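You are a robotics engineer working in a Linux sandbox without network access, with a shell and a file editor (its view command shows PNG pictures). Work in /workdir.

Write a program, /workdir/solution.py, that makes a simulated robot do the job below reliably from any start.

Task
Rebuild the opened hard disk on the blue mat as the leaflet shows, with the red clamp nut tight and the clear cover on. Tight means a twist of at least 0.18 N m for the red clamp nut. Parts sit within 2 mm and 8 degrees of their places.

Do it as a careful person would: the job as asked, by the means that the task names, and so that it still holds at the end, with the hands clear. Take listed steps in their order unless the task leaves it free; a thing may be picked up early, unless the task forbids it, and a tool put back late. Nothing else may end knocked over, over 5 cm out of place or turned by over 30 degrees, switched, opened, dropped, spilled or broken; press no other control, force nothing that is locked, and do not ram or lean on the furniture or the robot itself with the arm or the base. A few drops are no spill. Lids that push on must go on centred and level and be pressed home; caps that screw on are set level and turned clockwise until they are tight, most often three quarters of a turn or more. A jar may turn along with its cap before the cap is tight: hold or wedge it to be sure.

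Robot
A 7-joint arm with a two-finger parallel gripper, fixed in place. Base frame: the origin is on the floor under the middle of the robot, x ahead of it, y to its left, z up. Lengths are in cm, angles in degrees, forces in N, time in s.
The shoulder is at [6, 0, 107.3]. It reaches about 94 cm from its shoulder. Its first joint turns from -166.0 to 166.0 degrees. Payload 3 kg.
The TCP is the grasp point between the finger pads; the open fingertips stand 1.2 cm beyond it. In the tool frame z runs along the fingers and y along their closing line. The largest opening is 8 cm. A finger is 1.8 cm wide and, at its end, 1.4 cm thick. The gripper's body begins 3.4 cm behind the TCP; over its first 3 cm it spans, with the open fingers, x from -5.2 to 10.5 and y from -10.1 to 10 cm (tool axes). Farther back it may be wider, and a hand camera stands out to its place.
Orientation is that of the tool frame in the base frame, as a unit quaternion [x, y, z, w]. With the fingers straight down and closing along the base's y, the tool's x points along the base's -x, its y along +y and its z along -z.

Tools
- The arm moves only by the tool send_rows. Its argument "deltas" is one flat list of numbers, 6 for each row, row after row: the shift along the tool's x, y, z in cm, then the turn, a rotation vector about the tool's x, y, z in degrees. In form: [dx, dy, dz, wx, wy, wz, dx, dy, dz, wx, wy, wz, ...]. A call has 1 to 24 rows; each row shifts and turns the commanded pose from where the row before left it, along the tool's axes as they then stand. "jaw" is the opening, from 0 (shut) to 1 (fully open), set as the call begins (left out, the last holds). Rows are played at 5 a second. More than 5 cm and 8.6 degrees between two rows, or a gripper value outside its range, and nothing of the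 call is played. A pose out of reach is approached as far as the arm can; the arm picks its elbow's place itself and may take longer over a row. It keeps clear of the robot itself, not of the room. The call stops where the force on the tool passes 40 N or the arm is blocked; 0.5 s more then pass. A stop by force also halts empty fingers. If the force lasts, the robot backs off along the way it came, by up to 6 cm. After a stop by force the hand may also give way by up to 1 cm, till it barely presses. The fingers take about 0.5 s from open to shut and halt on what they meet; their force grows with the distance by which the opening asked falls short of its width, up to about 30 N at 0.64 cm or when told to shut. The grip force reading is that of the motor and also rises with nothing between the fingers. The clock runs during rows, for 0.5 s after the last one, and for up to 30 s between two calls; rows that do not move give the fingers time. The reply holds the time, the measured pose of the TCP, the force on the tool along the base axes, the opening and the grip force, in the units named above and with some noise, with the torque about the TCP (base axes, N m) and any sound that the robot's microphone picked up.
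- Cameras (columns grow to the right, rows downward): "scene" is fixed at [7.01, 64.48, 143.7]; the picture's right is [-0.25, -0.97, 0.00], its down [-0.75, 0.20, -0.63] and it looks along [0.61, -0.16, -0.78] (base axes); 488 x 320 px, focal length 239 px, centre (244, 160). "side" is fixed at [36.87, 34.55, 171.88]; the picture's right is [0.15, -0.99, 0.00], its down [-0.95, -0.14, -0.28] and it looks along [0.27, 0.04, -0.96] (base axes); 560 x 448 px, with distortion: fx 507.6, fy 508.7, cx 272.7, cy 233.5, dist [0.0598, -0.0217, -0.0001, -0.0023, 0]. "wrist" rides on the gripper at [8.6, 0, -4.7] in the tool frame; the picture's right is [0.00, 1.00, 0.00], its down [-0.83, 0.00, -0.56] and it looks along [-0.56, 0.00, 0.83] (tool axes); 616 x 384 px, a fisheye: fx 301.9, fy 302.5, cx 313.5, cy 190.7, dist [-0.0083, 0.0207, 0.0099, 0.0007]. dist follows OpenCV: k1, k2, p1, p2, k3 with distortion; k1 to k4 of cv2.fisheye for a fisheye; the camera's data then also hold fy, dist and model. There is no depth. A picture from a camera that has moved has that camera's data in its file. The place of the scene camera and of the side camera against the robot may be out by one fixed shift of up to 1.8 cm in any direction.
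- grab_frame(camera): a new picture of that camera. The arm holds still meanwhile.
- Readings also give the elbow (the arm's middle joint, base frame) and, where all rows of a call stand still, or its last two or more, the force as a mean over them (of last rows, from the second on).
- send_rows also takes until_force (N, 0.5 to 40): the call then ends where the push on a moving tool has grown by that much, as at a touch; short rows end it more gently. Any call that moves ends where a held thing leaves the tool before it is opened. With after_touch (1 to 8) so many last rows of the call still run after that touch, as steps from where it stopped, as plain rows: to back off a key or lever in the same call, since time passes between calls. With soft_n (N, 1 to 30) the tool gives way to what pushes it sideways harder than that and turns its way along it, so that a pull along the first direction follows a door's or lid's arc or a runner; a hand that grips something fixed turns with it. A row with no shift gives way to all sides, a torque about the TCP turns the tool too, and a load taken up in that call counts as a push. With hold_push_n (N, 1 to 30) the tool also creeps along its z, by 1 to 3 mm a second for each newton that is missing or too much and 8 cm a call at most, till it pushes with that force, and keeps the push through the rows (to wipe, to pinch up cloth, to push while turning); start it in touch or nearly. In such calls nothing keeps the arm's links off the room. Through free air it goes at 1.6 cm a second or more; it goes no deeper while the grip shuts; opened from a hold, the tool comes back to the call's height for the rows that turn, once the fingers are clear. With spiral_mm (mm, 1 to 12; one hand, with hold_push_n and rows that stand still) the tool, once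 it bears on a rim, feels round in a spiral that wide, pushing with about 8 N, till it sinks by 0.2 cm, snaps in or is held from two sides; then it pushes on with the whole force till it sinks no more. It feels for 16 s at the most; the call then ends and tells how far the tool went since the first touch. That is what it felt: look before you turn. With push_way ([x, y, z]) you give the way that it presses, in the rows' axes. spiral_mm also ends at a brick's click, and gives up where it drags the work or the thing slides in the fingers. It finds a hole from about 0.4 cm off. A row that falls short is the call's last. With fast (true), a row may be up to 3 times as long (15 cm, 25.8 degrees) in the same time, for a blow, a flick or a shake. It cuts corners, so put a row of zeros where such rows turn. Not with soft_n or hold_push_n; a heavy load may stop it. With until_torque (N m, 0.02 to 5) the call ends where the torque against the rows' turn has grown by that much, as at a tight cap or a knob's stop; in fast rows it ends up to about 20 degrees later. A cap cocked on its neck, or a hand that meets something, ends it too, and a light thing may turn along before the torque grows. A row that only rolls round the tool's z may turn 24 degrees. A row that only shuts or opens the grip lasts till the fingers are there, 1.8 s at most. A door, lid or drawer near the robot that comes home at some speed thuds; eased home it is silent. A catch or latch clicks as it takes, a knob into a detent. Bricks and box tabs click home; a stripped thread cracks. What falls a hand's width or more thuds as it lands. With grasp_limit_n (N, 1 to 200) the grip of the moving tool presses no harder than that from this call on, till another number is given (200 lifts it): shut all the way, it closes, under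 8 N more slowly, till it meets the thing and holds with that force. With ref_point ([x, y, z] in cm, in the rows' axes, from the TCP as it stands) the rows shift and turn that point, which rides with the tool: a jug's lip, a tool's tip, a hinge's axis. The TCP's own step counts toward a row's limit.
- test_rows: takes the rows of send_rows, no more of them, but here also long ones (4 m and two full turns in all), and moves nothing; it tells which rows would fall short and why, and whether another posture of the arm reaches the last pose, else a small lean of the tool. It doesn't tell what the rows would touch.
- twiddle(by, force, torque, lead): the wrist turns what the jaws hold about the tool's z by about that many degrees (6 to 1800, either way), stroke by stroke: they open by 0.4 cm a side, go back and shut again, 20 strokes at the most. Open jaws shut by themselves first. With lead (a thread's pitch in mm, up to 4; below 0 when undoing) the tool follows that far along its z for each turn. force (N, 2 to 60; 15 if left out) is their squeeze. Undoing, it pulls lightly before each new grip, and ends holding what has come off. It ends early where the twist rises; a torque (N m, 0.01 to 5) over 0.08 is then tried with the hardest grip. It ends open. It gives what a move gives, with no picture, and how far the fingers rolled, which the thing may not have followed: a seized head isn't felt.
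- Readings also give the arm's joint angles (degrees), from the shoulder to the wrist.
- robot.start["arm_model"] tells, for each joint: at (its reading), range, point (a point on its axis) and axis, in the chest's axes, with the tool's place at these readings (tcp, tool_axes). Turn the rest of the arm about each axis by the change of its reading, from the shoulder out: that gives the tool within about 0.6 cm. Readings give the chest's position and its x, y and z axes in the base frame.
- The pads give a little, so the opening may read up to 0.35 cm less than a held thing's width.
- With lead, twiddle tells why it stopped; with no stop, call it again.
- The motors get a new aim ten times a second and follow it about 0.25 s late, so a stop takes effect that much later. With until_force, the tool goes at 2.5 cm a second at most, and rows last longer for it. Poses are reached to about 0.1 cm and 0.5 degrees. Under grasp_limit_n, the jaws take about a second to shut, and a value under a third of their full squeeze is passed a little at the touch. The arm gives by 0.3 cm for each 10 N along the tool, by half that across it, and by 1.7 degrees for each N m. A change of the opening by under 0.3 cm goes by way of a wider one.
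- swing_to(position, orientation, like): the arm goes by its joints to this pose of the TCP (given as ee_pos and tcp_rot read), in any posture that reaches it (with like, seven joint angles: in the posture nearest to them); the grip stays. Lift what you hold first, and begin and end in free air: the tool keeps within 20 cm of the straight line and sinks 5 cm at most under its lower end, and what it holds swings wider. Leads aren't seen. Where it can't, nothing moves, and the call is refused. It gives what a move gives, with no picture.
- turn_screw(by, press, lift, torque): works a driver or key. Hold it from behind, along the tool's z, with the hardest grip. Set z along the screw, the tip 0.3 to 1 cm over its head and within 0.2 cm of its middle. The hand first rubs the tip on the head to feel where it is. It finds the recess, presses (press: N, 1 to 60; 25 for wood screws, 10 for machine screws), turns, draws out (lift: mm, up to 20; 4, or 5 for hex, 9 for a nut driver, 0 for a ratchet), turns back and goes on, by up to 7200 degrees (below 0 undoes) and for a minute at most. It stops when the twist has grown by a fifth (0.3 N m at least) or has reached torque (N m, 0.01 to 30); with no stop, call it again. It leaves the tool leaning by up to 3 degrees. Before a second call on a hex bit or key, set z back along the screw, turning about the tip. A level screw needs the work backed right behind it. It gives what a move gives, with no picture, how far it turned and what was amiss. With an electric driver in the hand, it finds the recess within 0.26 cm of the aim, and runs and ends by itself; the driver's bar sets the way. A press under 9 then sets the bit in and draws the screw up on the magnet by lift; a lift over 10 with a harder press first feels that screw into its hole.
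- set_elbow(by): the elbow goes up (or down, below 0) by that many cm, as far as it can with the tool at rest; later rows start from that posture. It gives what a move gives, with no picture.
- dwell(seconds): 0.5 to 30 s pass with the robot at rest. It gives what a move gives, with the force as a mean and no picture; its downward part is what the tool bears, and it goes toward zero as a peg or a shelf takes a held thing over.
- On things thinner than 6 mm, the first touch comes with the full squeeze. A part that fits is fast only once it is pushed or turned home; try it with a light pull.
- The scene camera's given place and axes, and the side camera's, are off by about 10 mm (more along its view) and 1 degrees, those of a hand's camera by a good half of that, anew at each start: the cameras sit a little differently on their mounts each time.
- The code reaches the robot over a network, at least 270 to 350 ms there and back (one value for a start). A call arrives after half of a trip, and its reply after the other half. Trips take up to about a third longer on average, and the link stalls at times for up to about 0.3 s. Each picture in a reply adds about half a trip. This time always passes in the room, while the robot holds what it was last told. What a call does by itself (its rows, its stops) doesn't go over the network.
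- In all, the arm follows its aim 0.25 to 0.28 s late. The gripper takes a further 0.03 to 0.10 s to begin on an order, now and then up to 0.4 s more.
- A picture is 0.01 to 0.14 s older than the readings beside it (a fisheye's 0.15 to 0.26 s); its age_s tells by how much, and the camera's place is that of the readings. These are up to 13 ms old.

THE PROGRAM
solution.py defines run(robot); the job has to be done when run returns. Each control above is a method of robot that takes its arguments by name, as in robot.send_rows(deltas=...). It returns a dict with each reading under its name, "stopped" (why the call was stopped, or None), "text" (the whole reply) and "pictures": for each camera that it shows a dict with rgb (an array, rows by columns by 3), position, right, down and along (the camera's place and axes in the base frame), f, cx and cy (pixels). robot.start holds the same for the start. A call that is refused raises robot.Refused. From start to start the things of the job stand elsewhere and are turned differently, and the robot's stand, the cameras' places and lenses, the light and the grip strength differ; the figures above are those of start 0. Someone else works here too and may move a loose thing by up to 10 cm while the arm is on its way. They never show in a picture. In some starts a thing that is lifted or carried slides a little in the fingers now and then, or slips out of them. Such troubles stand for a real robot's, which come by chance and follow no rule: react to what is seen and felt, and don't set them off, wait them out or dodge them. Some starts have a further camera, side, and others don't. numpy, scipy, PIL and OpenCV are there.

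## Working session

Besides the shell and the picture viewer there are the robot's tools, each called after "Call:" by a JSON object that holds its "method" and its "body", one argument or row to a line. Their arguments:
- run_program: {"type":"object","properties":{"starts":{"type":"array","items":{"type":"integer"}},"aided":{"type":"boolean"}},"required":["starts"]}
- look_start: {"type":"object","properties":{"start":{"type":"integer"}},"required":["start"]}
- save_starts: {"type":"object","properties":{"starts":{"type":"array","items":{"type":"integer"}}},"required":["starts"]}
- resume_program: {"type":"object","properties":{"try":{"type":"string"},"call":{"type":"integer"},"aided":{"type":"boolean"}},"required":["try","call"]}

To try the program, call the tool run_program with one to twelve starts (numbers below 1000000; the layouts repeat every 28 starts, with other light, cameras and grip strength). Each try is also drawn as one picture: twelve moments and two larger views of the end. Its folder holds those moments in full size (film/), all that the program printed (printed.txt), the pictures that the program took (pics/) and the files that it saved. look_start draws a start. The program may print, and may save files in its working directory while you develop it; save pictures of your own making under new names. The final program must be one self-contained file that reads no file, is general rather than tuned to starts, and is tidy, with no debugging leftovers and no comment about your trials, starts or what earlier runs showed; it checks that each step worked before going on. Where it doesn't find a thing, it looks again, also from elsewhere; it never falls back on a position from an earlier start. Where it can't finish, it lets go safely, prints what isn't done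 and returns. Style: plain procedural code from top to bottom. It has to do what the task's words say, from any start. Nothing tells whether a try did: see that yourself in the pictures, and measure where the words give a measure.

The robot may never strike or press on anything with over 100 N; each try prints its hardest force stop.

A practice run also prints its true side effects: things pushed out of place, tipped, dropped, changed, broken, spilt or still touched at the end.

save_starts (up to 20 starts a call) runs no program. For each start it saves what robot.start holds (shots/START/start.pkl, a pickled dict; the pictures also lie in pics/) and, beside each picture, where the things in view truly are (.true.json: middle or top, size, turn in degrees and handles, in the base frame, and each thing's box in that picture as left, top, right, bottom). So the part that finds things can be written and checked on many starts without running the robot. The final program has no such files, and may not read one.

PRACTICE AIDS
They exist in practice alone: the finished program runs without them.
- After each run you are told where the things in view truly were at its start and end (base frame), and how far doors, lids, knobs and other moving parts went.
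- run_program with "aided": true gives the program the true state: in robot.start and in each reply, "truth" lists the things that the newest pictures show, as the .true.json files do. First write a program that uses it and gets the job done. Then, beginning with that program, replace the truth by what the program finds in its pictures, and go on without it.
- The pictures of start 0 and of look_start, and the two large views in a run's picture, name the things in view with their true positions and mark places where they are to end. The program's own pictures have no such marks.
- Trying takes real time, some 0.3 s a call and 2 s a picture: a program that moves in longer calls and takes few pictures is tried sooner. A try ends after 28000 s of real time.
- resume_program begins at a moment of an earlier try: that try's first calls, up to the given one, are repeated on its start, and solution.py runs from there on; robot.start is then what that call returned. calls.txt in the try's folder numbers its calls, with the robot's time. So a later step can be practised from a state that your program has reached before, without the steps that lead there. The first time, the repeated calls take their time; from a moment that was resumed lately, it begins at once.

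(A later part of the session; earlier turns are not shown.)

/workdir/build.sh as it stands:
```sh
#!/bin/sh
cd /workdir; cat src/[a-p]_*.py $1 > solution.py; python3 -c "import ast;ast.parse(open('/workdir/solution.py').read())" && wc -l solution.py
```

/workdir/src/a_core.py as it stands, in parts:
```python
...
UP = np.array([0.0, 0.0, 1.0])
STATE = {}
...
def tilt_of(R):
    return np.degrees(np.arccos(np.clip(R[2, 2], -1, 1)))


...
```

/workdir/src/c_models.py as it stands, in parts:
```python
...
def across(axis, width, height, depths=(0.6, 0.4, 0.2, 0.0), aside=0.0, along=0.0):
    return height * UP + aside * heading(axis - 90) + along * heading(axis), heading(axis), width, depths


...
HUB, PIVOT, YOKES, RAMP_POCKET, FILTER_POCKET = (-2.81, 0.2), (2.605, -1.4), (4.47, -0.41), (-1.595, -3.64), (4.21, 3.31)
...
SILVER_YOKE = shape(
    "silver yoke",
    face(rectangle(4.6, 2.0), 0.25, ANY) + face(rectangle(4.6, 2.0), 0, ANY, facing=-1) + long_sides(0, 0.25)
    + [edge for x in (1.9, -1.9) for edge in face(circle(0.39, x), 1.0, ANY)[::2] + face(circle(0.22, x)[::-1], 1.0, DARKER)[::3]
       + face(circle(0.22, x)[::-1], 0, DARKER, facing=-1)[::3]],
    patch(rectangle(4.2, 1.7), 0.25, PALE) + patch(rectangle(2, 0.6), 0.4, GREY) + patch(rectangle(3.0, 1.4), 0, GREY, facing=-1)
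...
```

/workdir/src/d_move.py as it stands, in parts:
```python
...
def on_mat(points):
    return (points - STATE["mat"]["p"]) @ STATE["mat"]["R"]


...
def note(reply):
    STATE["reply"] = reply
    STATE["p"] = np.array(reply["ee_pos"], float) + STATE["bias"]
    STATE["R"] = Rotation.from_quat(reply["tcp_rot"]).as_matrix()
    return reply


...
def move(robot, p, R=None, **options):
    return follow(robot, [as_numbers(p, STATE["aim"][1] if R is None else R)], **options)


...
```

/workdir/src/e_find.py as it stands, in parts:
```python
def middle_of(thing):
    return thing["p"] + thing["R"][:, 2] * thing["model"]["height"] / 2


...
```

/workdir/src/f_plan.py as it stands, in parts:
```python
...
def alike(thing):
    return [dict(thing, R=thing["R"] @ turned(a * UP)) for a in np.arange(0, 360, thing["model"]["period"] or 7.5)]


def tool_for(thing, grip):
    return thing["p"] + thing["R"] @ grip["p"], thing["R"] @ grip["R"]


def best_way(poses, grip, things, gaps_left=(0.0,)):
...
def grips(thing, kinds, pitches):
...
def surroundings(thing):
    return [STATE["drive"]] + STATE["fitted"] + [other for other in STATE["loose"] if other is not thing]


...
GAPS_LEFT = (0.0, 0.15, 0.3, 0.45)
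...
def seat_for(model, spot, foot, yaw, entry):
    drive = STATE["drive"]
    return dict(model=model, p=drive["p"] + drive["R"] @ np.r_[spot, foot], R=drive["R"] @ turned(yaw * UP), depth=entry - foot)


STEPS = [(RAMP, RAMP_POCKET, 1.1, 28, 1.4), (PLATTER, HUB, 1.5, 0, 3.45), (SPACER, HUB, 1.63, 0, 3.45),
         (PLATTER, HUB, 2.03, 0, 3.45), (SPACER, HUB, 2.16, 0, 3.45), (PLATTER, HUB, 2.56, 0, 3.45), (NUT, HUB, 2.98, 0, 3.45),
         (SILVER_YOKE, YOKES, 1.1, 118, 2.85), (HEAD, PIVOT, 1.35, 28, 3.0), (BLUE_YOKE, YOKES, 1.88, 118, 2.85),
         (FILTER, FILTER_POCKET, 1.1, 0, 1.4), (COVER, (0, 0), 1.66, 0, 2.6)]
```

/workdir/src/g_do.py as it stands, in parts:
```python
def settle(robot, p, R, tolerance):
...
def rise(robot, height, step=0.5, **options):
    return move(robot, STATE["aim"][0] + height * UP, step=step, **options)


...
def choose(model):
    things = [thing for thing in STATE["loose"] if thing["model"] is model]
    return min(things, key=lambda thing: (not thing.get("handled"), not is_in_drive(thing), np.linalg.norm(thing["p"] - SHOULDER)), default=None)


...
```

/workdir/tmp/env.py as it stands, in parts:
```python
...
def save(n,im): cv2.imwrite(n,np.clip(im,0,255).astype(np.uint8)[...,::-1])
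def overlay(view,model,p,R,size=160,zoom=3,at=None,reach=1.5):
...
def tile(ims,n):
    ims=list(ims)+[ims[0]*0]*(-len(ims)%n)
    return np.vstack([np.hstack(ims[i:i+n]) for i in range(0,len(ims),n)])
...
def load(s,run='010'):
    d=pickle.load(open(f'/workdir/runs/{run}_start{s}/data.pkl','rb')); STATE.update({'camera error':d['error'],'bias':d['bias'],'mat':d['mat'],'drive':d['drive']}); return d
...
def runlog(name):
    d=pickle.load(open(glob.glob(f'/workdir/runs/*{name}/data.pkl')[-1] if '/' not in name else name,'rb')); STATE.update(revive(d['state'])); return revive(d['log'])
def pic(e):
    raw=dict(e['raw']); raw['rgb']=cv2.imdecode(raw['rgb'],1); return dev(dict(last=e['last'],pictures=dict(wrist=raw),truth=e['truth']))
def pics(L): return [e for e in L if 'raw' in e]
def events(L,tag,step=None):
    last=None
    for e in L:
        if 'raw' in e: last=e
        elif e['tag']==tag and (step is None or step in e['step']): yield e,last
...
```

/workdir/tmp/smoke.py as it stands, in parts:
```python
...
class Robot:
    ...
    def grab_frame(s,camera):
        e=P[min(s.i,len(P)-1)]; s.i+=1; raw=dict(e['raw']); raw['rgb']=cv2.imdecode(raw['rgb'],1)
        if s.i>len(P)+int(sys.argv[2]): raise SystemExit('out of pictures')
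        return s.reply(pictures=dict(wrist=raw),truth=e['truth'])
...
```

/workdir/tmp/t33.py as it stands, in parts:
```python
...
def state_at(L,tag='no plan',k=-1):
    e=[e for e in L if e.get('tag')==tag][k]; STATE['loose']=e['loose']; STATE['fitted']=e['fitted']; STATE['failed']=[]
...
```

```bash
cd /workdir; cat > tmp/t42.py <<'E'
exec(open('/workdir/tmp/t33.py').read().split("if __name__")[0])
L=runlog('019_start176'); state_at(L,'plan',-4); th=choose(SILVER_YOKE); seat=seat_for(*STEPS[7]); things=surroundings(th)
print(on_mat(th['p']),tilt_of(th['R']))
kinds=[across(0, 4.6, 0.15, (0.25, 0.1,0.0,-0.1))]
for g in grips(th,kinds,(0,5,-5,10,-10,15,-15)):
    a=best_way(alike(th),g,things); b=best_way(alike(seat),g,things,GAPS_LEFT)
    print('%.2f'%g['cost'],g['p'],'%.0f'%tilt_of(-g['R']),'pick %.1f place %.1f'%(a['cost'],b['cost']),b.get('left'),b.get('opening'))
for e,last in events(L,'inspected','silver'):
    t=[t for t in last['truth'] if 'silver' in t['name']][0]; th=e['items'][0]; print(on_mat(th['p']),np.array(t['centre'])-middle_of(th),'%.2f*%.2f'%(th['support'],th['colour']),tilt_of(th['R']))
E
python3 tmp/t42.py; grep -n "silver y" runs/019_start176/log.txt | grep -E "gripped|carried" | cut -c1-150
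```

```text
[27.77 -3.19 -0.07] 2.831646840510158e-06
0.00 [-0.   0.   1.1] 0 pick inf place 106.1 0.45 5.1499999999999995
0.83 [-0.   -0.08  1.1 ] 5 pick inf place 106.3 0.45 5.1499999999999995
0.83 [-0.    0.08  1.1 ] 5 pick inf place 106.4 0.45 5.1499999999999995
1.00 [-0.    0.    1.25] 0 pick 103.9 place 105.2 0.3 5.1499999999999995
1.67 [-0.   -0.16  1.09] 10 pick inf place 106.5 0.45 5.1499999999999995
1.67 [-0.    0.16  1.09] 10 pick inf place 106.6 0.45 5.1499999999999995
1.83 [-0.   -0.1   1.25] 5 pick 106.0 place 105.3 0.3 5.1499999999999995
1.83 [-0.    0.1   1.25] 5 pick 105.9 place 105.4 0.3 5.1499999999999995
2.00 [-0.    0.    1.35] 0 pick 103.3 place 104.5 0.15 5.1499999999999995
2.50 [-0.   -0.25  1.07] 15 pick inf place 106.5 0.45 5.5
2.50 [-0.    0.25  1.07] 15 pick inf place 106.6 0.45 5.5
2.67 [-0.   -0.19  1.23] 10 pick inf place 5.0 0.45 5.1499999999999995
2.67 [-0.    0.19  1.23] 10 pick inf place 5.0 0.45 5.1499999999999995
2.83 [-0.   -0.1   1.35] 5 pick 103.5 place 4.4 0.45 5.5
2.83 [-0.    0.1   1.35] 5 pick 103.4 place 4.4 0.45 5.5
3.00 [-0.    0.    1.45] 0 pick 103.3 place 4.2 0.45 5.1499999999999995
3.50 [-0.   -0.28  1.21] 15 pick inf place 4.6 0.45 5.1499999999999995
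3.50 [-0.    0.28  1.21] 15 pick inf place 4.7 0.45 5.1499999999999995
3.67 [-0.   -0.21  1.33] 10 pick 105.7 place 4.4 0.45 5.1499999999999995
3.67 [-0.    0.21  1.33] 10 pick 105.3 place 4.4 0.45 5.1499999999999995
3.83 [-0.   -0.11  1.45] 5 pick 103.5 place 4.3 0.45 5.1499999999999995
3.83 [-0.    0.11  1.45] 5 pick 103.3 place 4.4 0.45 5.1499999999999995
4.50 [-0.   -0.31  1.31] 15 pick 108.0 place 4.3 0.3 5.1499999999999995
4.50 [-0.    0.31  1.31] 15 pick 109.8 place 4.3 0.3 5.1499999999999995
4.67 [-0.   -0.23  1.43] 10 pick 103.7 place 3.5 0.3 5.1499999999999995
4.67 [-0.    0.23  1.43] 10 pick 103.4 place 3.5 0.3 5.1499999999999995
5.50 [-0.   -0.34  1.41] 15 pick 105.6 place 3.5 0.3 5.1499999999999995
5.50 [-0.    0.34  1.41] 15 pick 107.4 place 3.6 0.3 5.1499999999999995
[ 15.69 -11.25   1.35] [-0.07 -0.02  0.14] 0.87*0.86 2.4148365394514667e-06
[13.56 -9.32  0.55] [ 2.88 -3.7   1.14] 0.38*1.00 179.99999809090409
[18.26 -9.79  0.55] [-0.12 -0.04  0.14] 0.71*0.59 2.561320938754782e-06
[18.28 -9.79  0.56] [-0.13 -0.02  0.13] 0.73*0.62 2.699869328381916e-06
[ 4.66 -9.83 -0.07] [-0.07 -0.03  0.17] 0.85*0.91 2.699869328381916e-06
[ 4.63 -9.77 -0.03] [-0.09  0.01  0.12] 0.85*0.89 0.0
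[ 4.73 -9.77 -0.04] [-0.06 -0.03  0.13] 0.90*0.90 1.2074182697257333e-06
[ 4.6  -9.79 -0.07] [-0.05 -0.    0.16] 0.86*0.90 2.091309789151873e-06
[26.72 -1.78 -0.02] [-0.06 -0.02  0.11] 0.77*0.89 8.537736462515939e-07
[26.6  -1.75 -0.05] [-0.1  -0.03  0.14] 0.85*0.90 1.4787793334710982e-06
[28.   -2.45  0.45] [-0.63 -0.58 -0.31] 0.26*0.60 25.038840146711152
[27.77 -3.19 -0.07] [-0.11 -0.09  0.16] 0.83*0.89 2.831646840510158e-06
[26.68 -1.84 -0.06] [-0.09 -0.01  0.15] 0.85*0.90 1.9090959104164224e-06
[26.67 -1.65 -0.04] [-0.12 -0.04  0.13] 0.79*0.90 1.2074182697257333e-06
[28.09 -2.18  0.67] [-0.73 -0.34 -0.53] 0.36*0.68 27.139212019040496
[27.64 -2.95 -0.05] [-0.08 -0.05  0.14] 0.80*0.87 2.091309789151873e-06
64:647 #281 p85 silver y: gripped TRUE [-0.01 0.06 -0.15] tilt -0 gap 4.57 F [0.3 0.1 0.2] 
77:829 #347 p114 silver y: gripped TRUE [-0.01 0.08 -0.13] tilt -0 gap 4.54 F [0.0 -0.1 -0.0] 
78:835 #350 p115 silver y: carried still 0.70 slid 0.70 n 59 [0.00 0.00 -0.01] TRUE [0.02 0.07 -0.16] tilt -0 gap 4.56 F [0.3 0.2 -0.7] 
83:873 #373 p120 silver y: gripped TRUE [0.07 0.11 -0.16] tilt -0 gap 4.55 F [-0.1 0.0 0.2] 
84:877 #376 p121 silver y: carried still 0.91 slid 0.91 n 83 [0.00 0.00 -0.00] TRUE [0.05 0.07 -0.11] tilt -0 gap 4.55 F [-0.2 0.2 -1.0] 
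89:912 #396 p126 silver y: gripped TRUE [0.02 0.06 -0.12] tilt -0 gap 4.55 F [0.3 0.3 -0.1] 
90:917 #399 p127 silver y: carried still 0.90 slid 0.92 n 88 [-0.00 -0.00 0.00] TRUE [0.04 0.03 -0.17] tilt -0 gap 4.55 F [0.4 -0.1 -0.8] 
96:954 #420 p132 silver y: gripped TRUE [0.06 0.11 -0.13] tilt -0 gap 4.57 F [-0.0 -0.0 -0.2] 
102:988 #438 p137 silver y: gripped TRUE [-0.06 0.05 -0.16] tilt -0 gap 4.55 F [0.2 -0.2 0.1] 
103:994 #441 p138 silver y: carried still 0.87 slid 0.88 n 87 [0.00 0.01 -0.01] TRUE [0.02 0.09 -0.18] tilt -0 gap 4.55 F [0.2 -0.3 -1.0] 
108:1028 #461 p143 silver y: gripped TRUE [0.02 0.07 -0.11] tilt -0 gap 4.54 F [0.1 0.1 0.3] 
109:1033 #464 p144 silver y: carried still 0.94 slid 0.94 n 86 [0.00 0.00 -0.00] TRUE [-0.06 0.13 -0.13] tilt -0 gap 4.54 F [0.2 -0.2 -0.8] 
114:1064 #482 p149 silver y: gripped TRUE [0.03 0.07 -0.14] tilt -0 gap 4.52 F [0.1 0.2 0.3] 
115:1068 #485 p150 silver y: carried still 0.93 slid 0.93 n 91 [0.00 -0.00 0.00] TRUE [0.01 0.13 -0.13] tilt -0 gap 4.52 F [0.3 0.3 -0.8] 
124:1162 #527 p167 silver y: gripped TRUE [0.11 -0.05 -0.15] tilt -0 gap 4.56 F [0.1 -0.0 0.0] 
125:1169 #530 p168 silver y: carried still 0.90 slid 0.90 n 86 [-0.00 0.00 -0.00] TRUE [0.04 0.07 -0.21] tilt -0 gap 4.56 F [0.3 0.1 -1.0] 
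130:1199 #547 p173 silver y: gripped TRUE [0.01 0.13 -0.15] tilt -0 gap 4.52 F [0.2 -0.1 0.1] 
131:1203 #550 p174 silver y: carried still 0.95 slid 0.95 n 87 [0.00 0.00 -0.00] TRUE [0.04 0.05 -0.21] tilt -0 gap 4.55 F [0.0 -0.2 -1.0] 
136:1238 #571 p179 silver y: gripped TRUE [0.04 0.11 -0.23] tilt -0 gap 4.52 F [0.0 -0.2 -0.2] 
145:1328 #609 p196 silver y: gripped TRUE [0.09 0.03 -0.14] tilt -0 gap 1.88 F [0.0 -0.0 -0.2] 
146:1334 #612 p197 silver y: carried still 0.84 slid 0.84 n 60 [-0.00 -0.00 0.00] TRUE [0.04 0.10 -0.16] tilt -0 gap 1.88 F [0.3 0.5 -0.9] 
```

```bash
cd /workdir; grep -E "platter" runs/019_start183/log.txt | cut -c1-170 | sed -n 13,50p; echo; grep -E "silver" runs/019_start184/log.txt | cut -c1-170
```

```text
337 #147 p55 platter: lowered [-0.02 0.09 0.80] gap 6.33 F [-0.9 0.4 0.1] 
345 #153 p55 platter: lowered [-0.02 0.07 0.77] gap 6.33 F [-2.8 2.5 1.7] 
352 #159 p55 platter: lowered [-0.04 -0.04 0.75] gap 6.3 F [0.1 0.4 0.9] 
359 #165 p55 platter: lowered [-0.02 0.16 0.95] gap 6.3 F [-0.4 -0.5 0.5] 
367 #171 p55 platter: lowered [0.01 -0.05 0.73] gap 6.3 F [0.5 0.8 -0.1] 
374 #177 p55 platter: lowered [-0.03 0.23 1.00] gap 6.3 F [0.5 -0.2 1.5] 
383 #183 p57 platter: seated q 0.34*1.00 d [0.05 0.00 -0.42] r [0 -0 -0] 
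387 #185 p58 platter: inspected q 0.76*1.00 TRUE [-0.1 -0.1 0.0] z 78.2 tilt 23/23 d [-0.02 0.02 0.93] r [22 -5 0] 
387 #185 p58 platter: plan platt fit 2.6(1.0 0.9 0.7) w6.5 L0.00 lean 22/0 tilt 0 
398 #187 p59 platter: hover q 0.83*1.00 TRUE [-0.1 -0.0 0.0] z 78.2 tilt 23/23 d [0.02 -0.01 -0.00] r [-0 0 0] 
404 #191 p60 platter: gripped TRUE [0.09 0.10 -0.01] tilt 0 gap 6.31 F [0.1 -0.2 -0.0] 
409 #194 p61 platter: carried still 0.70 slid 0.68 n 48 [0.00 0.01 -0.00] TRUE [0.07 0.06 -0.04] tilt -0 gap 6.31 F [0.2 0.0 -0.1] 
415 #196 p61 platter: lowered [0.02 0.02 0.09] gap 6.31 F [-0.1 -0.6 -0.1] 
424 #202 p63 platter: seated q 0.73*1.00 d [0.00 0.02 -0.00] r [0 0 0] 
480 #231 p74 platter: inspected q 0.79*1.00 d [-0.04 0.04 -0.05] r [-0 -0 0] 
480 #231 p74 platter: plan platt fit 1.1(1.0 0.0 0.1) w6.5 L0.00 lean 0/0 tilt 0 
487 #233 p75 platter: hover q 0.76*0.99 d [0.01 -0.03 0.00] r [-0 0 0] 
494 #239 p76 platter: gripped TRUE [0.03 0.10 -0.10] tilt -0 gap 6.34 F [-0.2 0.0 -0.1] 
500 #242 p77 platter: carried still 0.70 slid 0.72 n 54 [0.00 -0.00 -0.00] TRUE [0.08 0.12 -0.08] tilt 1 gap 6.34 F [-0.2 -0.2 -0.3] 
510 #248 p77 platter: lowered [-0.00 -0.04 0.01] gap 6.34 F [0.3 2.8 1.4] 
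518 #254 p79 platter: seated q 0.66*0.99 d [0.03 -0.02 0.01] r [0 0 0] 

556 #235 p74 silver y: inspected q 0.84*0.84 d [-0.02 0.01 -0.04] r [0 -0 -0] 
556 #235 p74 silver y: plan silve fit 8.0(2.7 0.4 5.0) w4.6 L0.45 lean 10/9 tilt 0 
563 #237 p75 silver y: hover q 0.82*0.62 d [-0.09 0.01 0.00] r [-0 -0 0] 
568 #241 p76 silver y: gripped TRUE [-0.00 0.07 -0.06] tilt -0 gap 4.56 F [-0.1 -0.1 0.2] 
574 #244 p77 silver y: carried still 0.91 slid 0.91 n 82 [-0.00 -0.00 0.00] TRUE [0.04 0.07 -0.08] tilt -0 gap 4.56 F [-0.2 -0.0 -0.3] 
579 #246 p77 silver y: lowered [0.01 0.07 1.14] gap 4.56 F [-1.2 -0.3 0.7] 
587 #252 p77 silver y: lowered [0.11 0.08 1.22] gap 4.56 F [0.3 0.0 0.4] 
594 #257 p77 silver y: lowered [0.18 -0.03 1.23] gap 4.56 F [-0.2 0.4 0.3] 
601 #262 p77 silver y: lowered [-0.08 -0.00 0.13] gap 4.56 F [0.9 -0.7 0.1] 
611 #268 p79 silver y: seated q 0.78*0.75 d [0.01 -0.01 -0.02] r [0 -0 -0] 
```

```bash
cd /workdir; grep -E "spacer|head" runs/019_start180/log.txt | cut -c1-170 | sed -n 1,50p; echo; grep -E "platter" runs/019_start176/log.txt | cut -c1-170 | head -12
```

```text
222 #102 p37 spacer r: inspected q 0.76*1.00 d [-0.04 -0.01 -0.01] r [0 0 0] 
222 #102 p37 spacer r: plan space fit 1.8(0.0 0.0 1.8) w2.9 L0.30 lean 0/0 tilt 0 
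230 #104 p38 spacer r: hover q 0.82*1.00 d [-0.02 0.01 -0.00] r [0 0 0] 
237 #111 p39 spacer r: gripped TRUE [-0.01 0.04 -0.10] tilt -0 gap 2.8 F [-0.0 0.1 -0.2] 
242 #114 p40 spacer r: carried still 0.76 slid 0.73 n 36 [0.00 0.00 0.01] TRUE [0.03 0.09 -0.13] tilt -0 gap 2.8 F [-0.1 -0.3 0.0] 
252 #119 p40 spacer r: lowered [-0.04 0.01 0.24] gap 2.8 F [0.4 3.0 1.4] 
261 #125 p42 spacer r: seated q 0.50*0.68 d [-0.01 0.02 0.03] r [0 0 0] 
318 #157 p53 spacer r: inspected q 0.82*1.00 d [-0.04 -0.00 -0.03] r [0 0 -0] 
318 #157 p53 spacer r: plan space fit 1.8(0.0 0.0 1.8) w2.9 L0.30 lean 0/0 tilt 0 
325 #159 p54 spacer r: hover q 0.86*1.00 d [-0.02 0.00 -0.00] r [0 0 0] 
330 #163 p55 spacer r: gripped TRUE [-0.11 0.12 -0.12] tilt -0 gap 2.8 F [0.1 0.2 -0.1] 
335 #166 p56 spacer r: carried still 0.83 slid 0.78 n 34 [0.01 0.01 -0.01] TRUE [-0.12 0.07 -0.09] tilt -0 gap 2.77 F [-0.2 0.5 -0.2] 
342 #170 p56 spacer r: lowered [0.04 0.01 0.36] gap 2.77 F [-2.5 -3.0 2.4] 
345 #172 p56 spacer r: lowered [0.01 0.04 0.39] gap 2.76 F [-1.2 -3.8 6.5] 
355 #178 p58 spacer r: seated q 0.84*0.99 TRUE [-0.1 0.0 0.2] z 78.3 tilt 16/15 d [0.01 0.02 0.70] r [15 -2 -0] 
362 #181 p59 spacer r: inspected q 0.84*0.99 TRUE [-0.1 0.0 0.2] z 78.3 tilt 16/16 d [0.01 0.00 0.68] r [16 -3 0] 
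362 #181 p59 spacer r: plan space fit 2.6(0.0 0.8 1.8) w2.9 L0.30 lean 16/0 tilt 0 
372 #183 p60 spacer r: hover q 0.83*1.00 TRUE [-0.1 0.0 0.2] z 78.3 tilt 16/16 d [0.00 0.00 0.00] r [-0 -0 -0] 
377 #187 p61 spacer r: gripped TRUE [0.03 0.05 -0.18] tilt -0 gap 2.76 F [-0.5 -0.2 -0.0] 
382 #190 p62 spacer r: carried still 0.70 slid 0.70 n 38 [-0.00 0.00 0.00] TRUE [0.00 0.05 -0.19] tilt 1 gap 2.76 F [0.0 -0.2 -0.2] 
391 #196 p62 spacer r: lowered [0.00 0.06 -0.09] gap 2.76 F [0.2 0.0 -0.8] 
400 #202 p64 spacer r: seated q 0.63*0.83 d [-0.01 0.04 0.04] r [0 0 -0] 
652 #304 p93 head sta: inspected q 0.77*0.90 d [-0.01 0.03 0.09] r [-0 -0 -0] 
652 #304 p93 head sta: plan head  fit 2.7(1.0 0.2 1.5) w1.6 L0.00 lean 0/0 tilt 0 
658 #306 p94 head sta: hover q 0.80*0.88 d [0.08 -0.03 -0.00] r [0 0 0] 
664 #311 p95 head sta: gripped TRUE [-0.13 0.03 -0.19] tilt -0 gap 1.52 F [-0.1 0.0 -0.1] 
672 #314 p96 head sta: carried still 0.48 slid 0.50 n 58 [0.01 0.02 -0.01] TRUE [0.07 0.07 -0.19] tilt 1 gap 1.51 F [0.1 -0.0 -0.2] 
682 #320 p96 head sta: lowered [0.05 -0.01 0.62] gap 1.51 F [1.3 -2.3 1.2] 
691 #326 p98 head sta: seated q 0.31*0.66 TRUE [0.0 -0.0 0.9] z 78.0 tilt 6/8 d [-0.01 -0.04 -0.04] r [-8 -1 -1] 
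695 #328 p99 head sta: inspected q 0.65*0.97 TRUE [-0.1 -0.0 0.1] z 78.0 tilt 6/5 d [-0.04 -0.01 0.64] r [0 5 -7] 
695 #328 p99 head sta: plan head  fit 2.5(0.0 0.4 2.1) w1.6 L0.00 lean 5/0 tilt 0 
698 #330 p100 head sta: hover q 0.65*1.00 TRUE [-0.1 -0.0 0.1] z 78.0 tilt 6/5 d [0.02 0.02 0.00] r [0 -0 -0] 
704 #334 p101 head sta: gripped TRUE [-0.07 0.06 -0.15] tilt -0 gap 1.54 F [-0.0 0.0 0.2] 
708 #337 p102 head sta: carried still 0.42 slid 0.50 n 66 [0.00 -0.01 -0.02] TRUE [0.01 0.03 -0.15] tilt 2 gap 1.54 F [-0.1 -0.0 -0.3] 
719 #343 p102 head sta: lowered [-0.04 -0.03 0.01] gap 1.54 F [2.2 2.7 1.7] 
728 #349 p104 head sta: seated q 0.72*0.86 d [0.01 0.00 0.06] r [0 -0 -0] 

196 #92 p33 platter: inspected q 0.82*1.00 d [0.02 -0.03 0.08] r [-0 -0 -0] 
196 #92 p33 platter: plan platt fit 2.7(0.0 0.0 2.7) w6.5 L0.30 lean 0/0 tilt 0 
209 #94 p34 platter: hover q 0.80*0.99 d [0.04 -0.01 0.00] r [-0 0 -0] 
219 #98 p35 platter: gripped TRUE [0.03 0.08 -0.15] tilt 1 gap 6.37 F [0.1 -0.0 -0.1] 
226 #101 p36 platter: carried still 0.72 slid 0.72 n 54 [0.00 0.00 -0.00] TRUE [0.01 0.05 -0.11] tilt 1 gap 6.37 F [-0.1 -0.5 0.4] 
237 #107 p36 platter: lowered [-0.03 0.07 0.00] gap 6.37 F [0.0 0.0 -0.6] 
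247 #113 p38 platter: seated q 0.35*1.00 TRUE [-0.2 -0.1 0.7] z 77.4 tilt 15/0 d [-0.05 0.11 -0.00] r [0 0 -0] 
313 #146 p49 platter: inspected q 0.82*1.00 d [0.03 0.01 0.03] r [-0 0 0] 
313 #146 p49 platter: plan platt fit 1.7(1.0 0.0 0.7) w6.5 L0.00 lean 0/0 tilt 0 
319 #148 p50 platter: hover q 0.76*1.00 d [-0.00 -0.01 -0.00] r [-0 -0 -0] 
327 #155 p51 platter: gripped TRUE [-0.08 0.12 -0.15] tilt -0 gap 6.4 F [0.0 0.0 -0.0] 
334 #158 p52 platter: carried still 0.75 slid 0.75 n 57 [-0.00 0.00 0.00] TRUE [-0.05 0.06 -0.14] tilt -0 gap 6.4 F [-0.1 0.5 -0.4] 
```

```bash
cd /workdir; cat > tmp/t43.py <<'E'
exec(open('/workdir/tmp/env.py').read())
L=runlog('019_start176'); P=pics(L); d=STATE['drive']; h=d['p']+d['R']@np.r_[HUB,2.2]
ims=[overlay(pic(P[i]),None,h,d['R'],110,4) for i in (10,11,37,38)]
L=runlog('019_start183'); P=pics(L); d=STATE['drive']; h=d['p']+d['R']@np.r_[HUB,2.2]
ims+=[overlay(pic(P[i]),None,h,d['R'],220,2) for i in (55,57)]
save('tmp/a.png',tile(ims,3))
E
python3 tmp/t43.py; grep -E "platter" runs/019_start183/log.txt | cut -c1-170 | sed -n 7,12p
```

```text
252 #102 p41 platter: seated q 0.74*1.00 d [0.01 -0.01 -0.00] r [0 0 0] 
313 #135 p52 platter: inspected q 0.73*0.99 d [-0.04 0.01 -0.03] r [-0 -0 0] 
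313 #135 p52 platter: plan platt fit 1.7(1.0 0.0 0.7) w6.5 L0.00 lean 0/0 tilt 0 
319 #137 p53 platter: hover q 0.70*1.00 d [-0.02 -0.01 0.00] r [-0 0 0] 
326 #142 p54 platter: gripped TRUE [-0.04 0.11 -0.13] tilt -0 gap 6.35 F [-0.1 -0.0 -0.1] 
332 #145 p55 platter: carried still 0.77 slid 0.75 n 54 [-0.00 0.00 -0.00] TRUE [0.05 0.09 -0.07] tilt 0 gap 6.35 F [-0.4 0.2 -0.3] 
```

View /workdir/tmp/a.png

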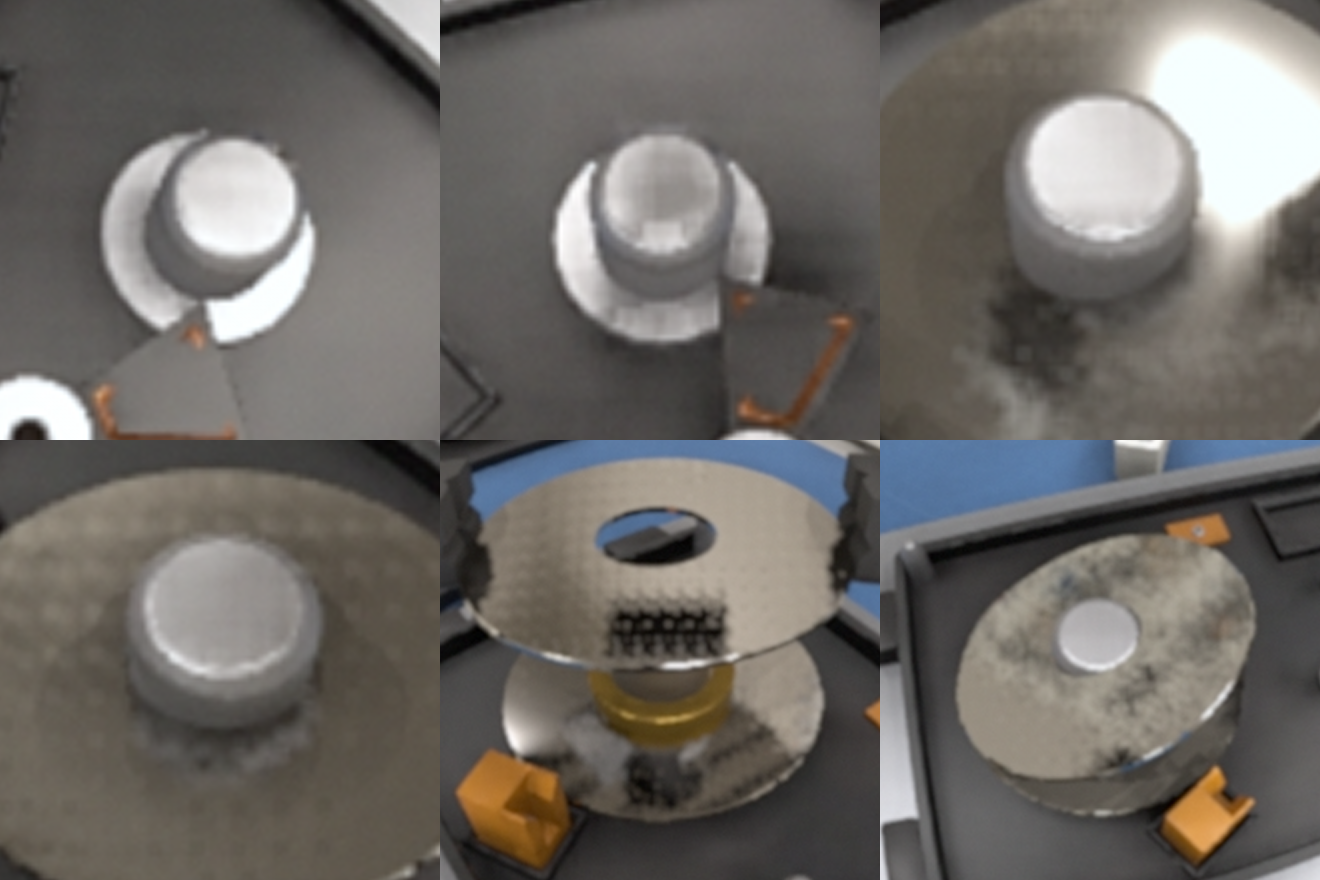

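```bash
cd /workdir; sed -n 143,148p runs/019_start183/calls.txt | cut -c1-200; cat > src/x_insert.py <<'E'

import pickle
def fmt(a, n=2): return "[" + " ".join(f"{x:.{n}f}" for x in np.ravel(a)) + "]"
def log(*a): pass
def run(robot):
    d = pickle.load(open("/workdir/tmp/ins.pkl", "rb")); STATE.update(d["state"]); p, R = d["p"], d["R"]
    note(robot.start); STATE["aim"] = STATE["p"], STATE["R"]
    def tilt():
        t = robot.grab_frame(camera="wrist")["truth"]; return [(x["centre"][2], x["tilt"]) for x in t if x["name"] == "platter" and np.linalg.norm(np.array(x["centre"][:2]) - p[:2]) < 2]
    def top(off):
        move(robot, p + off + 2.4 * UP, R, step=0.5); move(robot, p + off + 1.72 * UP, R, step=0.3); settle(robot, p + off + 1.72 * UP, R, 0.05)
    def show(tag):
        r = STATE["reply"]; print("  ", tag, fmt(STATE["p"] - p), fmt(r.get("mean force") or r["force"], 1), fmt(r["ft_torque"]), (r["stopped"] or "")[:30])
    for k in range(2):
        top(3 * UP); show("free top"); rise(robot, -1.7, 0.12, still=2); show("free end")
    for off in ([0, 0, 0], [0, 0.14, 0], [0.14, 0, 0], [0, -0.14, 0]):
        off = np.array(off, float); print("segments", off); top(off); show("top"); target = (p + off)[:2]
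        rise(robot, 0, still=3); show("tare"); tare = np.array(STATE["reply"].get("mean force") or STATE["reply"]["force"]); shift = np.zeros(2)
        for _ in range(12):
            dz = min(0.3, STATE["p"][2] - p[2])
            if dz < 0.08: break
            move(robot, STATE["aim"][0] + np.r_[shift, -dz], step=0.12, still=3, until_force=5); show("seg")
            F = (np.array(STATE["reply"].get("mean force") or STATE["reply"]["force"]) - tare)[:2]
            if np.linalg.norm(F) > 1: target = STATE["p"][:2]; shift = 0.018 * F
            else: shift = 0.5 * (target - STATE["p"][:2])
        print(tilt()); rise(robot, 2, 0.3)
    for off in ([0, 0, 0], [0, 0.14, 0], [0.14, 0, 0], [0, -0.14, 0], [-0.2, 0, 0]):
        off = np.array(off, float); print("soft", off); top(off); show("top")
        rise(robot, p[2] - STATE["p"][2], 0.12, still=2, until_force=8, soft_n=1); show("end"); print("   ", fmt(Rotation.from_matrix(STATE["R"] @ R.T).as_rotvec(degrees=True), 1), tilt())
        STATE["aim"] = STATE["p"], STATE["R"]; rise(robot, 2, 0.3)
E
python3 - <<'E'
exec(open('/workdir/tmp/env.py').read())
L=runlog('019_start183'); pl=[e for e in L if e.get('tag')=='planned' and e['step']=='platter'][1]['items'][0]; g=[e for e in L if e.get('tag')=='grip' and e['step']=='platter'][3]['items'][0]
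p,R=tool_for(pl['place']['pose'],g); print(p,R,pl['place']['left'])
pickle.dump(dict(state=dict(bias=STATE['bias']),p=p,R=R),open('tmp/ins.pkl','wb'))
E
./build.sh src/x_insert.py
```

```text
143 328.3 s send_rows
144 331.8 s send_rows
145 332.1 s grab_frame
146 334.1 s send_rows
147 337.3 s send_rows
148 338.3 s send_rows
[59.43 32.87 78.08] [[ 0.13 -0.99 -0.  ]
 [-0.99 -0.13  0.  ]
 [-0.    0.   -1.  ]] 0.0
1301 solution.py
```

Call:
{"method": "resume_program", "body": {
  "try": "019_start183",
  "call": 145,
  "aided": true
}}

```text
start 183: the program ran to its end; ended at 495 s after 102 calls; force stops 0; side effects: disk platter is still touched; picture: runs/020_start183/film.png
truly, at the start (base frame, cm): platter middle [47.1, 50.2, 77.3], turned -45.0 degrees; spacer ring middle [49.9, 37.7, 77.2], turned -40.0 degrees; platter middle [40.3, 43.6, 77.3], turned -45.0 degrees; spacer ring middle [46.0, 33.2, 77.2], turned -40.0 degrees; platter middle [33.5, 36.9, 77.3], turned -45.0 degrees; orange head ramp middle [52.9, 17.8, 75.9], turned 177.0 degrees; silver magnet yoke middle [62.4, 12.9, 77.1], turned -49.0 degrees; head stack middle [71.3, 22.1, 75.9], turned -134.0 degrees; blue magnet yoke middle [65.2, 9.7, 76.9], turned -49.0 degrees; white air filter middle [67.5, 36.2, 76.0], turned 17.0 degrees; clear service cover middle [83.1, 16.2, 77.3], turned -138.0 degrees; red clamp nut middle [42.2, 28.7, 77.4], turned -40.0 degrees; ring board middle [46.0, 33.2, 76.2], turned -40.0 degrees; platter board middle [40.3, 43.6, 76.4], turned -45.0 degrees; purple cache battery middle [23.0, 49.9, 77.3], turned -57.0 degrees; orange boot stick middle [30.6, 59.0, 78.2], turned -45.0 degrees
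truly, at the end (base frame, cm): platter middle [47.1, 50.2, 77.3], turned -45.0 degrees; spacer ring middle [49.9, 37.7, 77.2], turned -40.0 degrees; platter middle [59.3, 33.0, 79.4], turned -47.0 degrees; spacer ring middle [59.3, 32.9, 77.0], turned -48.0 degrees; platter middle [59.3, 32.9, 76.8], turned -46.0 degrees; orange head ramp middle [57.4, 29.3, 77.0], turned -17.0 degrees; silver magnet yoke middle [62.4, 12.9, 77.1], turned -49.0 degrees; head stack middle [71.3, 22.1, 75.9], turned -134.0 degrees; blue magnet yoke middle [65.2, 9.7, 76.9], turned -49.0 degrees; white air filter middle [67.5, 36.2, 76.0], turned 17.0 degrees; clear service cover middle [83.1, 16.2, 77.3], turned -138.0 degrees; red clamp nut middle [42.2, 28.7, 77.4], turned -40.0 degrees; ring board middle [46.0, 33.2, 76.2], turned -40.0 degrees; platter board middle [40.3, 43.6, 76.4], turned -45.0 degrees; parts board middle [66.2, 8.5, 76.4], turned -49.0 degrees; leaflet middle [84.4, 46.8, 88.3], turned -44.0 degrees
.00 0.26] [-0.7 -2.8 0.8] [0.00 -0.02 0.02] 
   seg [-0.05 0.01 0.15] [1.1 -0.7 3.5] [0.02 -0.04 0.00] 
   seg [-0.08 -0.05 0.07] [1.2 0.5 3.6] [0.06 -0.01 0.04] 
[(77.4, 3), (76.8, 0)]
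segments [0.14 0.   0.  ]
   top [0.19 -0.02 1.66] [-0.7 0.4 -1.0] [0.00 0.02 0.00] 
   tare [0.18 -0.02 1.67] [-0.1 -0.1 -0.2] [-0.01 -0.07 0.01] 
   seg [0.18 -0.10 1.40] [-0.0 0.0 -0.1] [0.03 0.03 -0.01] 
   seg [0.12 0.06 1.24] [-2.0 -0.3 2.7] [0.00 0.06 0.00] 
   seg [0.08 0.06 1.20] [-3.4 -1.1 1.6] [0.00 0.03 0.01] stopped in row 3: the force on
   seg [0.04 0.03 1.14] [-2.4 0.8 1.0] [0.01 0.02 -0.02] stopped in row 4: the force on
   seg [-0.02 -0.01 0.84] [-0.8 -1.5 1.5] [-0.01 -0.03 0.02] 
   seg [-0.00 0.02 0.61] [-0.5 -2.5 0.7] [-0.02 0.00 0.05] 
   seg [-0.01 0.03 0.22] [-0.2 -0.8 -0.1] [-0.03 -0.01 0.02] 
   seg [-0.01 0.01 0.11] [-0.4 -0.1 0.1] [0.00 0.01 0.02] 
   seg [-0.01 0.00 0.06] [0.8 -0.1 0.4] [0.00 0.01 0.00] stopped in row 2: the force on
[(77.4, 3), (76.8, 0)]
segments [ 0.   -0.14  0.  ]
   top [-0.03 -0.12 1.65] [-1.3 -0.3 1.0] [-0.03 0.02 0.02] 
   tare [-0.03 -0.12 1.66] [-0.1 0.1 -0.1] [-0.02 0.00 -0.01] 
   seg [-0.03 -0.11 1.37] [-0.0 -0.1 -0.3] [0.03 -0.04 -0.01] 
   seg [0.02 -0.06 1.18] [-0.7 1.8 2.4] [0.02 0.01 -0.02] 
   seg [-0.02 -0.07 0.80] [0.5 3.2 0.5] [0.05 0.00 0.00] 
   seg [-0.04 -0.05 0.54] [0.1 0.7 -0.5] [-0.02 -0.04 0.03] 
   seg [0.03 -0.04 0.20] [-2.5 0.3 0.6] [0.01 0.03 0.02] 
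   seg [0.02 -0.02 0.06] [-0.7 -0.1 0.1] [0.00 0.00 0.01] 
[(77.4, 3), (76.8, 0)]
soft [0. 0. 0.]
   top [0.01 0.00 1.71] [-0.3 0.1 0.0] [0.03 -0.04 0.01] 
   end [0.02 -0.03 0.11] [-0.1 -0.2 -0.2] [0.01 0.02 0.02] 
    [-0.1 -0.1 -0.2] [(77.5, 3), (76.8, 0)]
soft [0.   0.14 0.  ]
   top [-0.00 0.14 1.78] [0.4 -0.4 -0.5] [0.00 0.03 -0.01] 
   end [-0.01 0.04 1.08] [0.3 -0.3 -0.3] [0.01 0.00 -0.01] stopped in row 9: the force on
    [-0.2 -0.0 0.3] [(78.4, 4), (76.8, 0)]
soft [0.14 0.   0.  ]
   top [0.16 0.05 1.75] [-0.5 -0.1 0.6] [0.00 -0.02 -0.01] 
   end [0.10 0.07 1.21] [-0.3 -0.2 -0.4] [-0.01 0.03 0.01] stopped in row 8: the force on
    [-0.2 -0.0 0.3] [(78.5, 4), (76.8, 0)]
soft [ 0.   -0.14  0.  ]
   top [-0.02 -0.10 1.71] [0.3 0.0 -0.3] [0.02 -0.01 -0.01] 
   end [-0.01 -0.06 0.09] [-0.3 0.3 -0.1] [0.00 -0.02 -0.01] 
    [-0.1 -0.1 -0.2] [(77.4, 4), (76.8, 0)]
soft [-0.2  0.   0. ]
   top [-0.17 0.01 1.69] [-0.4 -0.9 -0.6] [-0.01 -0.01 -0.01] 
   end [-0.05 0.00 0.06] [0.1 0.1 0.1] [0.01 0.03 0.01] 
    [0.4 -0.1 0.3] [(77.4, 3), (76.8, 0)]
```

```bash
cd /workdir; head -32 runs/020_start183/printed.txt
```

```text
   free top [-0.01 -0.03 4.74] [1.0 -0.8 -0.5] [0.02 -0.02 -0.03] 
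   free end [-0.03 -0.01 3.14] [-0.2 0.0 -0.2] [0.00 -0.03 0.00] 
   free top [-0.01 -0.03 4.68] [-0.4 0.2 -0.2] [-0.01 0.00 0.03] 
   free end [0.04 0.01 3.12] [0.2 -0.2 0.2] [0.02 0.00 0.01] 
segments [0. 0. 0.]
   top [-0.05 -0.02 1.78] [0.2 0.1 -1.1] [0.00 0.00 -0.02] 
   tare [-0.05 -0.02 1.78] [0.0 0.0 -0.4] [-0.03 -0.01 0.00] 
   seg [-0.05 0.00 1.40] [0.0 0.1 0.0] [0.01 0.03 -0.02] 
   seg [0.03 0.00 1.17] [-0.2 -0.5 0.2] [0.00 -0.03 0.00] 
   seg [-0.00 -0.04 0.88] [-0.2 -1.0 -0.2] [-0.02 -0.01 0.01] 
   seg [-0.00 -0.04 0.61] [-0.2 -0.1 -0.3] [0.04 0.00 0.01] 
   seg [0.04 -0.04 0.31] [-2.6 -1.2 0.4] [-0.02 0.03 0.01] 
   seg [0.03 -0.03 0.02] [-1.3 -0.5 1.6] [-0.04 0.02 0.00] stopped in row 5: the force on
[(77.3, 0), (76.8, 0)]
segments [0.   0.14 0.  ]
   top [-0.00 0.12 1.74] [0.4 0.1 -0.2] [-0.02 0.00 0.01] 
   tare [0.02 0.12 1.72] [-0.1 0.0 -0.2] [0.00 0.03 0.02] 
   seg [0.02 0.09 1.43] [0.1 0.1 -0.2] [0.03 -0.01 -0.02] 
   seg [-0.02 0.09 1.18] [-0.3 -2.3 1.9] [-0.05 0.03 -0.01] 
   seg [-0.00 0.04 1.01] [-1.3 -2.1 4.1] [-0.04 0.00 0.00] 
   seg [0.01 0.00 0.54] [-0.2 -2.9 0.6] [-0.02 0.00 -0.02] 
   seg [-0.01 0.00 0.26] [-0.7 -2.8 0.8] [0.00 -0.02 0.02] 
   seg [-0.05 0.01 0.15] [1.1 -0.7 3.5] [0.02 -0.04 0.00] 
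   seg [-0.08 -0.05 0.07] [1.2 0.5 3.6] [0.06 -0.01 0.04] 
[(77.4, 3), (76.8, 0)]
segments [0.14 0.   0.  ]
   top [0.19 -0.02 1.66] [-0.7 0.4 -1.0] [0.00 0.02 0.00] 
   tare [0.18 -0.02 1.67] [-0.1 -0.1 -0.2] [-0.01 -0.07 0.01] 
   seg [0.18 -0.10 1.40] [-0.0 0.0 -0.1] [0.03 0.03 -0.01] 
   seg [0.12 0.06 1.24] [-2.0 -0.3 2.7] [0.00 0.06 0.00] 
   seg [0.08 0.06 1.20] [-3.4 -1.1 1.6] [0.00 0.03 0.01] stopped in row 3: the force on
   seg [0.04 0.03 1.14] [-2.4 0.8 1.0] [0.01 0.02 -0.02] stopped in row 4: the force on
```

```bash
cd /workdir; python3 - <<'E'
s=open('src/x_insert.py').read()
s=s[:s.index("    for k in range(2):")]+'''    for soft in (1, 1.5):
        top(3 * UP); show("free top"); rise(robot, -1.7, 0.12, until_force=4, soft_n=soft); show("free end")
        for off in ([0, 0, 0], [0, 0.1, 0], [0.1, 0, 0], [0, -0.15, 0], [-0.15, 0, 0], [0.13, 0.13, 0]):
            off = np.array(off, float); top(off); line = f"soft {soft} {fmt(STATE['p'] - p)}"
            for _ in range(6):
                rise(robot, p[2] - STATE["p"][2], 0.1, until_force=4, soft_n=soft); line += " > " + fmt(STATE["p"] - p) + "*" * bool(STATE["reply"]["stopped"])
                STATE["aim"] = STATE["p"], R
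                if STATE["p"][2] < p[2] + 0.2: break
            print(line, tilt()[0]); rise(robot, 2, 0.3)
'''
open('src/x_insert.py','w').write(s)
E
./build.sh src/x_insert.py
```

```text
1293 solution.py
```

Call:
{"method": "resume_program", "body": {
  "try": "019_start183",
  "call": 145,
  "aided": true
}}

```text
start 183: the program ran to its end; ended at 554 s after 150 calls; force stops 0; side effects: disk platter is still touched; picture: runs/021_start183/film.png
truly, at the start (base frame, cm): platter middle [47.1, 50.2, 77.3], turned -45.0 degrees; spacer ring middle [49.9, 37.7, 77.2], turned -40.0 degrees; platter middle [40.3, 43.6, 77.3], turned -45.0 degrees; spacer ring middle [46.0, 33.2, 77.2], turned -40.0 degrees; platter middle [33.5, 36.9, 77.3], turned -45.0 degrees; orange head ramp middle [52.9, 17.8, 75.9], turned 177.0 degrees; silver magnet yoke middle [62.4, 12.9, 77.1], turned -49.0 degrees; head stack middle [71.3, 22.1, 75.9], turned -134.0 degrees; blue magnet yoke middle [65.2, 9.7, 76.9], turned -49.0 degrees; white air filter middle [67.5, 36.2, 76.0], turned 17.0 degrees; clear service cover middle [83.1, 16.2, 77.3], turned -138.0 degrees; red clamp nut middle [42.2, 28.7, 77.4], turned -40.0 degrees; ring board middle [46.0, 33.2, 76.2], turned -40.0 degrees; platter board middle [40.3, 43.6, 76.4], turned -45.0 degrees; purple cache battery middle [23.0, 49.9, 77.3], turned -57.0 degrees; orange boot stick middle [30.6, 59.0, 78.2], turned -45.0 degrees
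truly, at the end (base frame, cm): platter middle [47.1, 50.2, 77.3], turned -45.0 degrees; spacer ring middle [49.9, 37.7, 77.2], turned -40.0 degrees; platter middle [59.4, 33.1, 80.5], turned -47.0 degrees; spacer ring middle [59.3, 32.8, 77.0], turned -48.0 degrees; platter middle [59.3, 32.9, 76.8], turned -46.0 degrees; orange head ramp middle [57.4, 29.3, 77.0], turned -17.0 degrees; silver magnet yoke middle [62.4, 12.9, 77.1], turned -49.0 degrees; head stack middle [71.3, 22.1, 75.9], turned -134.0 degrees; blue magnet yoke middle [65.2, 9.7, 76.9], turned -49.0 degrees; white air filter middle [67.5, 36.2, 76.0], turned 17.0 degrees; clear service cover middle [83.1, 16.2, 77.3], turned -138.0 degrees; red clamp nut middle [42.2, 28.7, 77.4], turned -40.0 degrees; ring board middle [46.0, 33.2, 76.2], turned -40.0 degrees; platter board middle [40.3, 43.6, 76.4], turned -45.0 degrees; parts board middle [66.2, 8.5, 76.4], turned -49.0 degrees; leaflet middle [84.4, 46.8, 88.3], turned -44.0 degrees
   free top [-0.00 -0.09 4.75] [-0.6 -0.1 -0.7] [0.01 0.03 0.00] 
   free end [0.02 -0.09 3.03] [0.7 -0.4 -0.2] [0.00 0.01 0.03] 
soft 1 [-0.04 -0.02 1.72] > [-0.00 -0.03 0.01] (77.3, 0)
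soft 1 [0.01 0.11 1.72] > [-0.03 0.08 0.99]* > [-0.02 0.07 0.98]* > [-0.02 0.06 0.94]* > [-0.02 0.03 0.91]* > [-0.02 0.03 0.91]* > [-0.02 0.03 0.91]* (78.2, 23)
soft 1 [0.18 0.08 1.73] > [0.05 0.09 1.20]* > [0.06 0.16 1.13]* > [-0.01 0.15 1.01]* > [-0.02 0.15 1.00]* > [-0.02 0.14 0.99]* > [-0.02 0.14 0.99]* (78.3, 24)
soft 1 [0.04 -0.14 1.70] > [0.03 -0.04 1.35]* > [-0.00 -0.04 1.20]* > [0.01 -0.03 0.81]* > [0.01 -0.04 0.77]* > [0.01 -0.04 0.77]* > [0.01 -0.04 0.77]* (78.1, 15)
soft 1 [-0.15 0.02 1.72] > [-0.09 0.06 1.19]* > [-0.01 -0.04 0.79]* > [-0.00 -0.04 0.78]* > [-0.00 -0.04 0.78]* > [-0.00 -0.04 0.78]* > [-0.00 -0.04 0.77]* (78.1, 15)
soft 1 [0.15 0.13 1.69] > [0.10 0.17 1.18]* > [0.07 0.18 1.14]* > [0.04 0.18 1.12]* > [0.04 0.18 1.11]* > [0.03 0.18 1.11]* > [-0.00 0.16 1.07]* (78.4, 15)
   free top [0.05 -0.04 4.73] [-0.4 0.2 -0.2] [-0.02 0.00 -0.01] 
   free end [0.05 -0.03 3.05] [0.0 -0.3 -0.6] [0.03 -0.04 -0.01] 
soft 1.5 [-0.01 -0.03 1.69] > [-0.03 -0.05 0.76]* > [-0.03 -0.05 0.75]* > [-0.03 -0.05 0.74]* > [-0.03 -0.05 0.74]* > [-0.03 -0.05 0.74]* > [-0.03 -0.05 0.71]* (78.1, 15)
soft 1.5 [-0.03 0.03 1.75] > [-0.03 -0.02 0.94]* > [-0.02 -0.03 0.78]* > [-0.02 -0.03 0.78]* > [-0.02 -0.03 0.77]* > [-0.02 -0.03 0.76]* > [-0.01 -0.04 0.68]* (78.0, 14)
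soft 1.5 [0.07 0.00 1.73] > [0.05 0.03 1.11]* > [-0.01 0.02 0.98]* > [-0.00 -0.06 0.76]* > [-0.00 -0.06 0.75]* > [-0.00 -0.06 0.72]* > [-0.02 -0.05 0.70]* (78.0, 14)
soft 1.5 [0.03 -0.19 1.71] > [0.05 -0.07 1.40]* > [-0.02 -0.04 0.83]* > [-0.00 -0.04 0.77]* > [-0.00 -0.04 0.75]* > [-0.01 -0.07 0.71]* > [-0.01 -0.07 0.66]* (78.0, 14)
soft 1.5 [-0.15 -0.02 1.76] > [-0.00 -0.06 0.69]* > [-0.02 -0.04 0.55]* > [-0.02 -0.04 0.53]* > [-0.02 -0.06 0.49]* > [-0.02 -0.06 0.44]* > [-0.01 -0.06 0.39]* (77.7, 14)
soft 1.5 [0.14 0.16 1.73] > [0.12 0.17 1.21]* > [0.08 0.17 1.16]* > [0.04 0.18 1.12]* > [0.03 0.17 1.11]* > [0.03 0.17 1.11]* > [0.02 0.17 1.10]* (78.5, 14)
```

```bash
cd /workdir; python3 - <<'E'
s=open('src/x_insert.py').read()
s=s[:s.index("    for soft in (1, 1.5):")]+'''    print("grip", STATE["reply"]["grip_force"])
    move(robot, p + 8 * UP, R)
    for name, opts in (("plain", {}), ("until", dict(until_force=8)), ("soft30", dict(soft_n=30)), ("soft30u", dict(soft_n=30, until_force=8)), ("soft1u", dict(soft_n=1, until_force=8))):
        for kind in ("down", "side"):
            move(robot, p + 9 * UP, R); E = []; A = []
            for k in range(12):
                d = np.array([0, 0, -0.4]) if kind == "down" else np.array([0.04, -0.03, 0]) * (-1) ** k
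                before, R0 = STATE["p"], STATE["R"]; move(robot, STATE["aim"][0] + d, step=0.1, **opts); E.append(STATE["p"] - before - d); A.append(STATE["p"] - STATE["aim"][0])
            print(name, kind, "step err", fmt(np.mean(E, 0), 3), fmt(np.std(E, 0), 3), "abs", fmt(np.mean(A, 0), 3), fmt(np.std(A, 0), 3), "x", fmt(np.array(A)[:, 0]))
'''
open('src/x_insert.py','w').write(s)
E
./build.sh src/x_insert.py
```

```text
1293 solution.py
```

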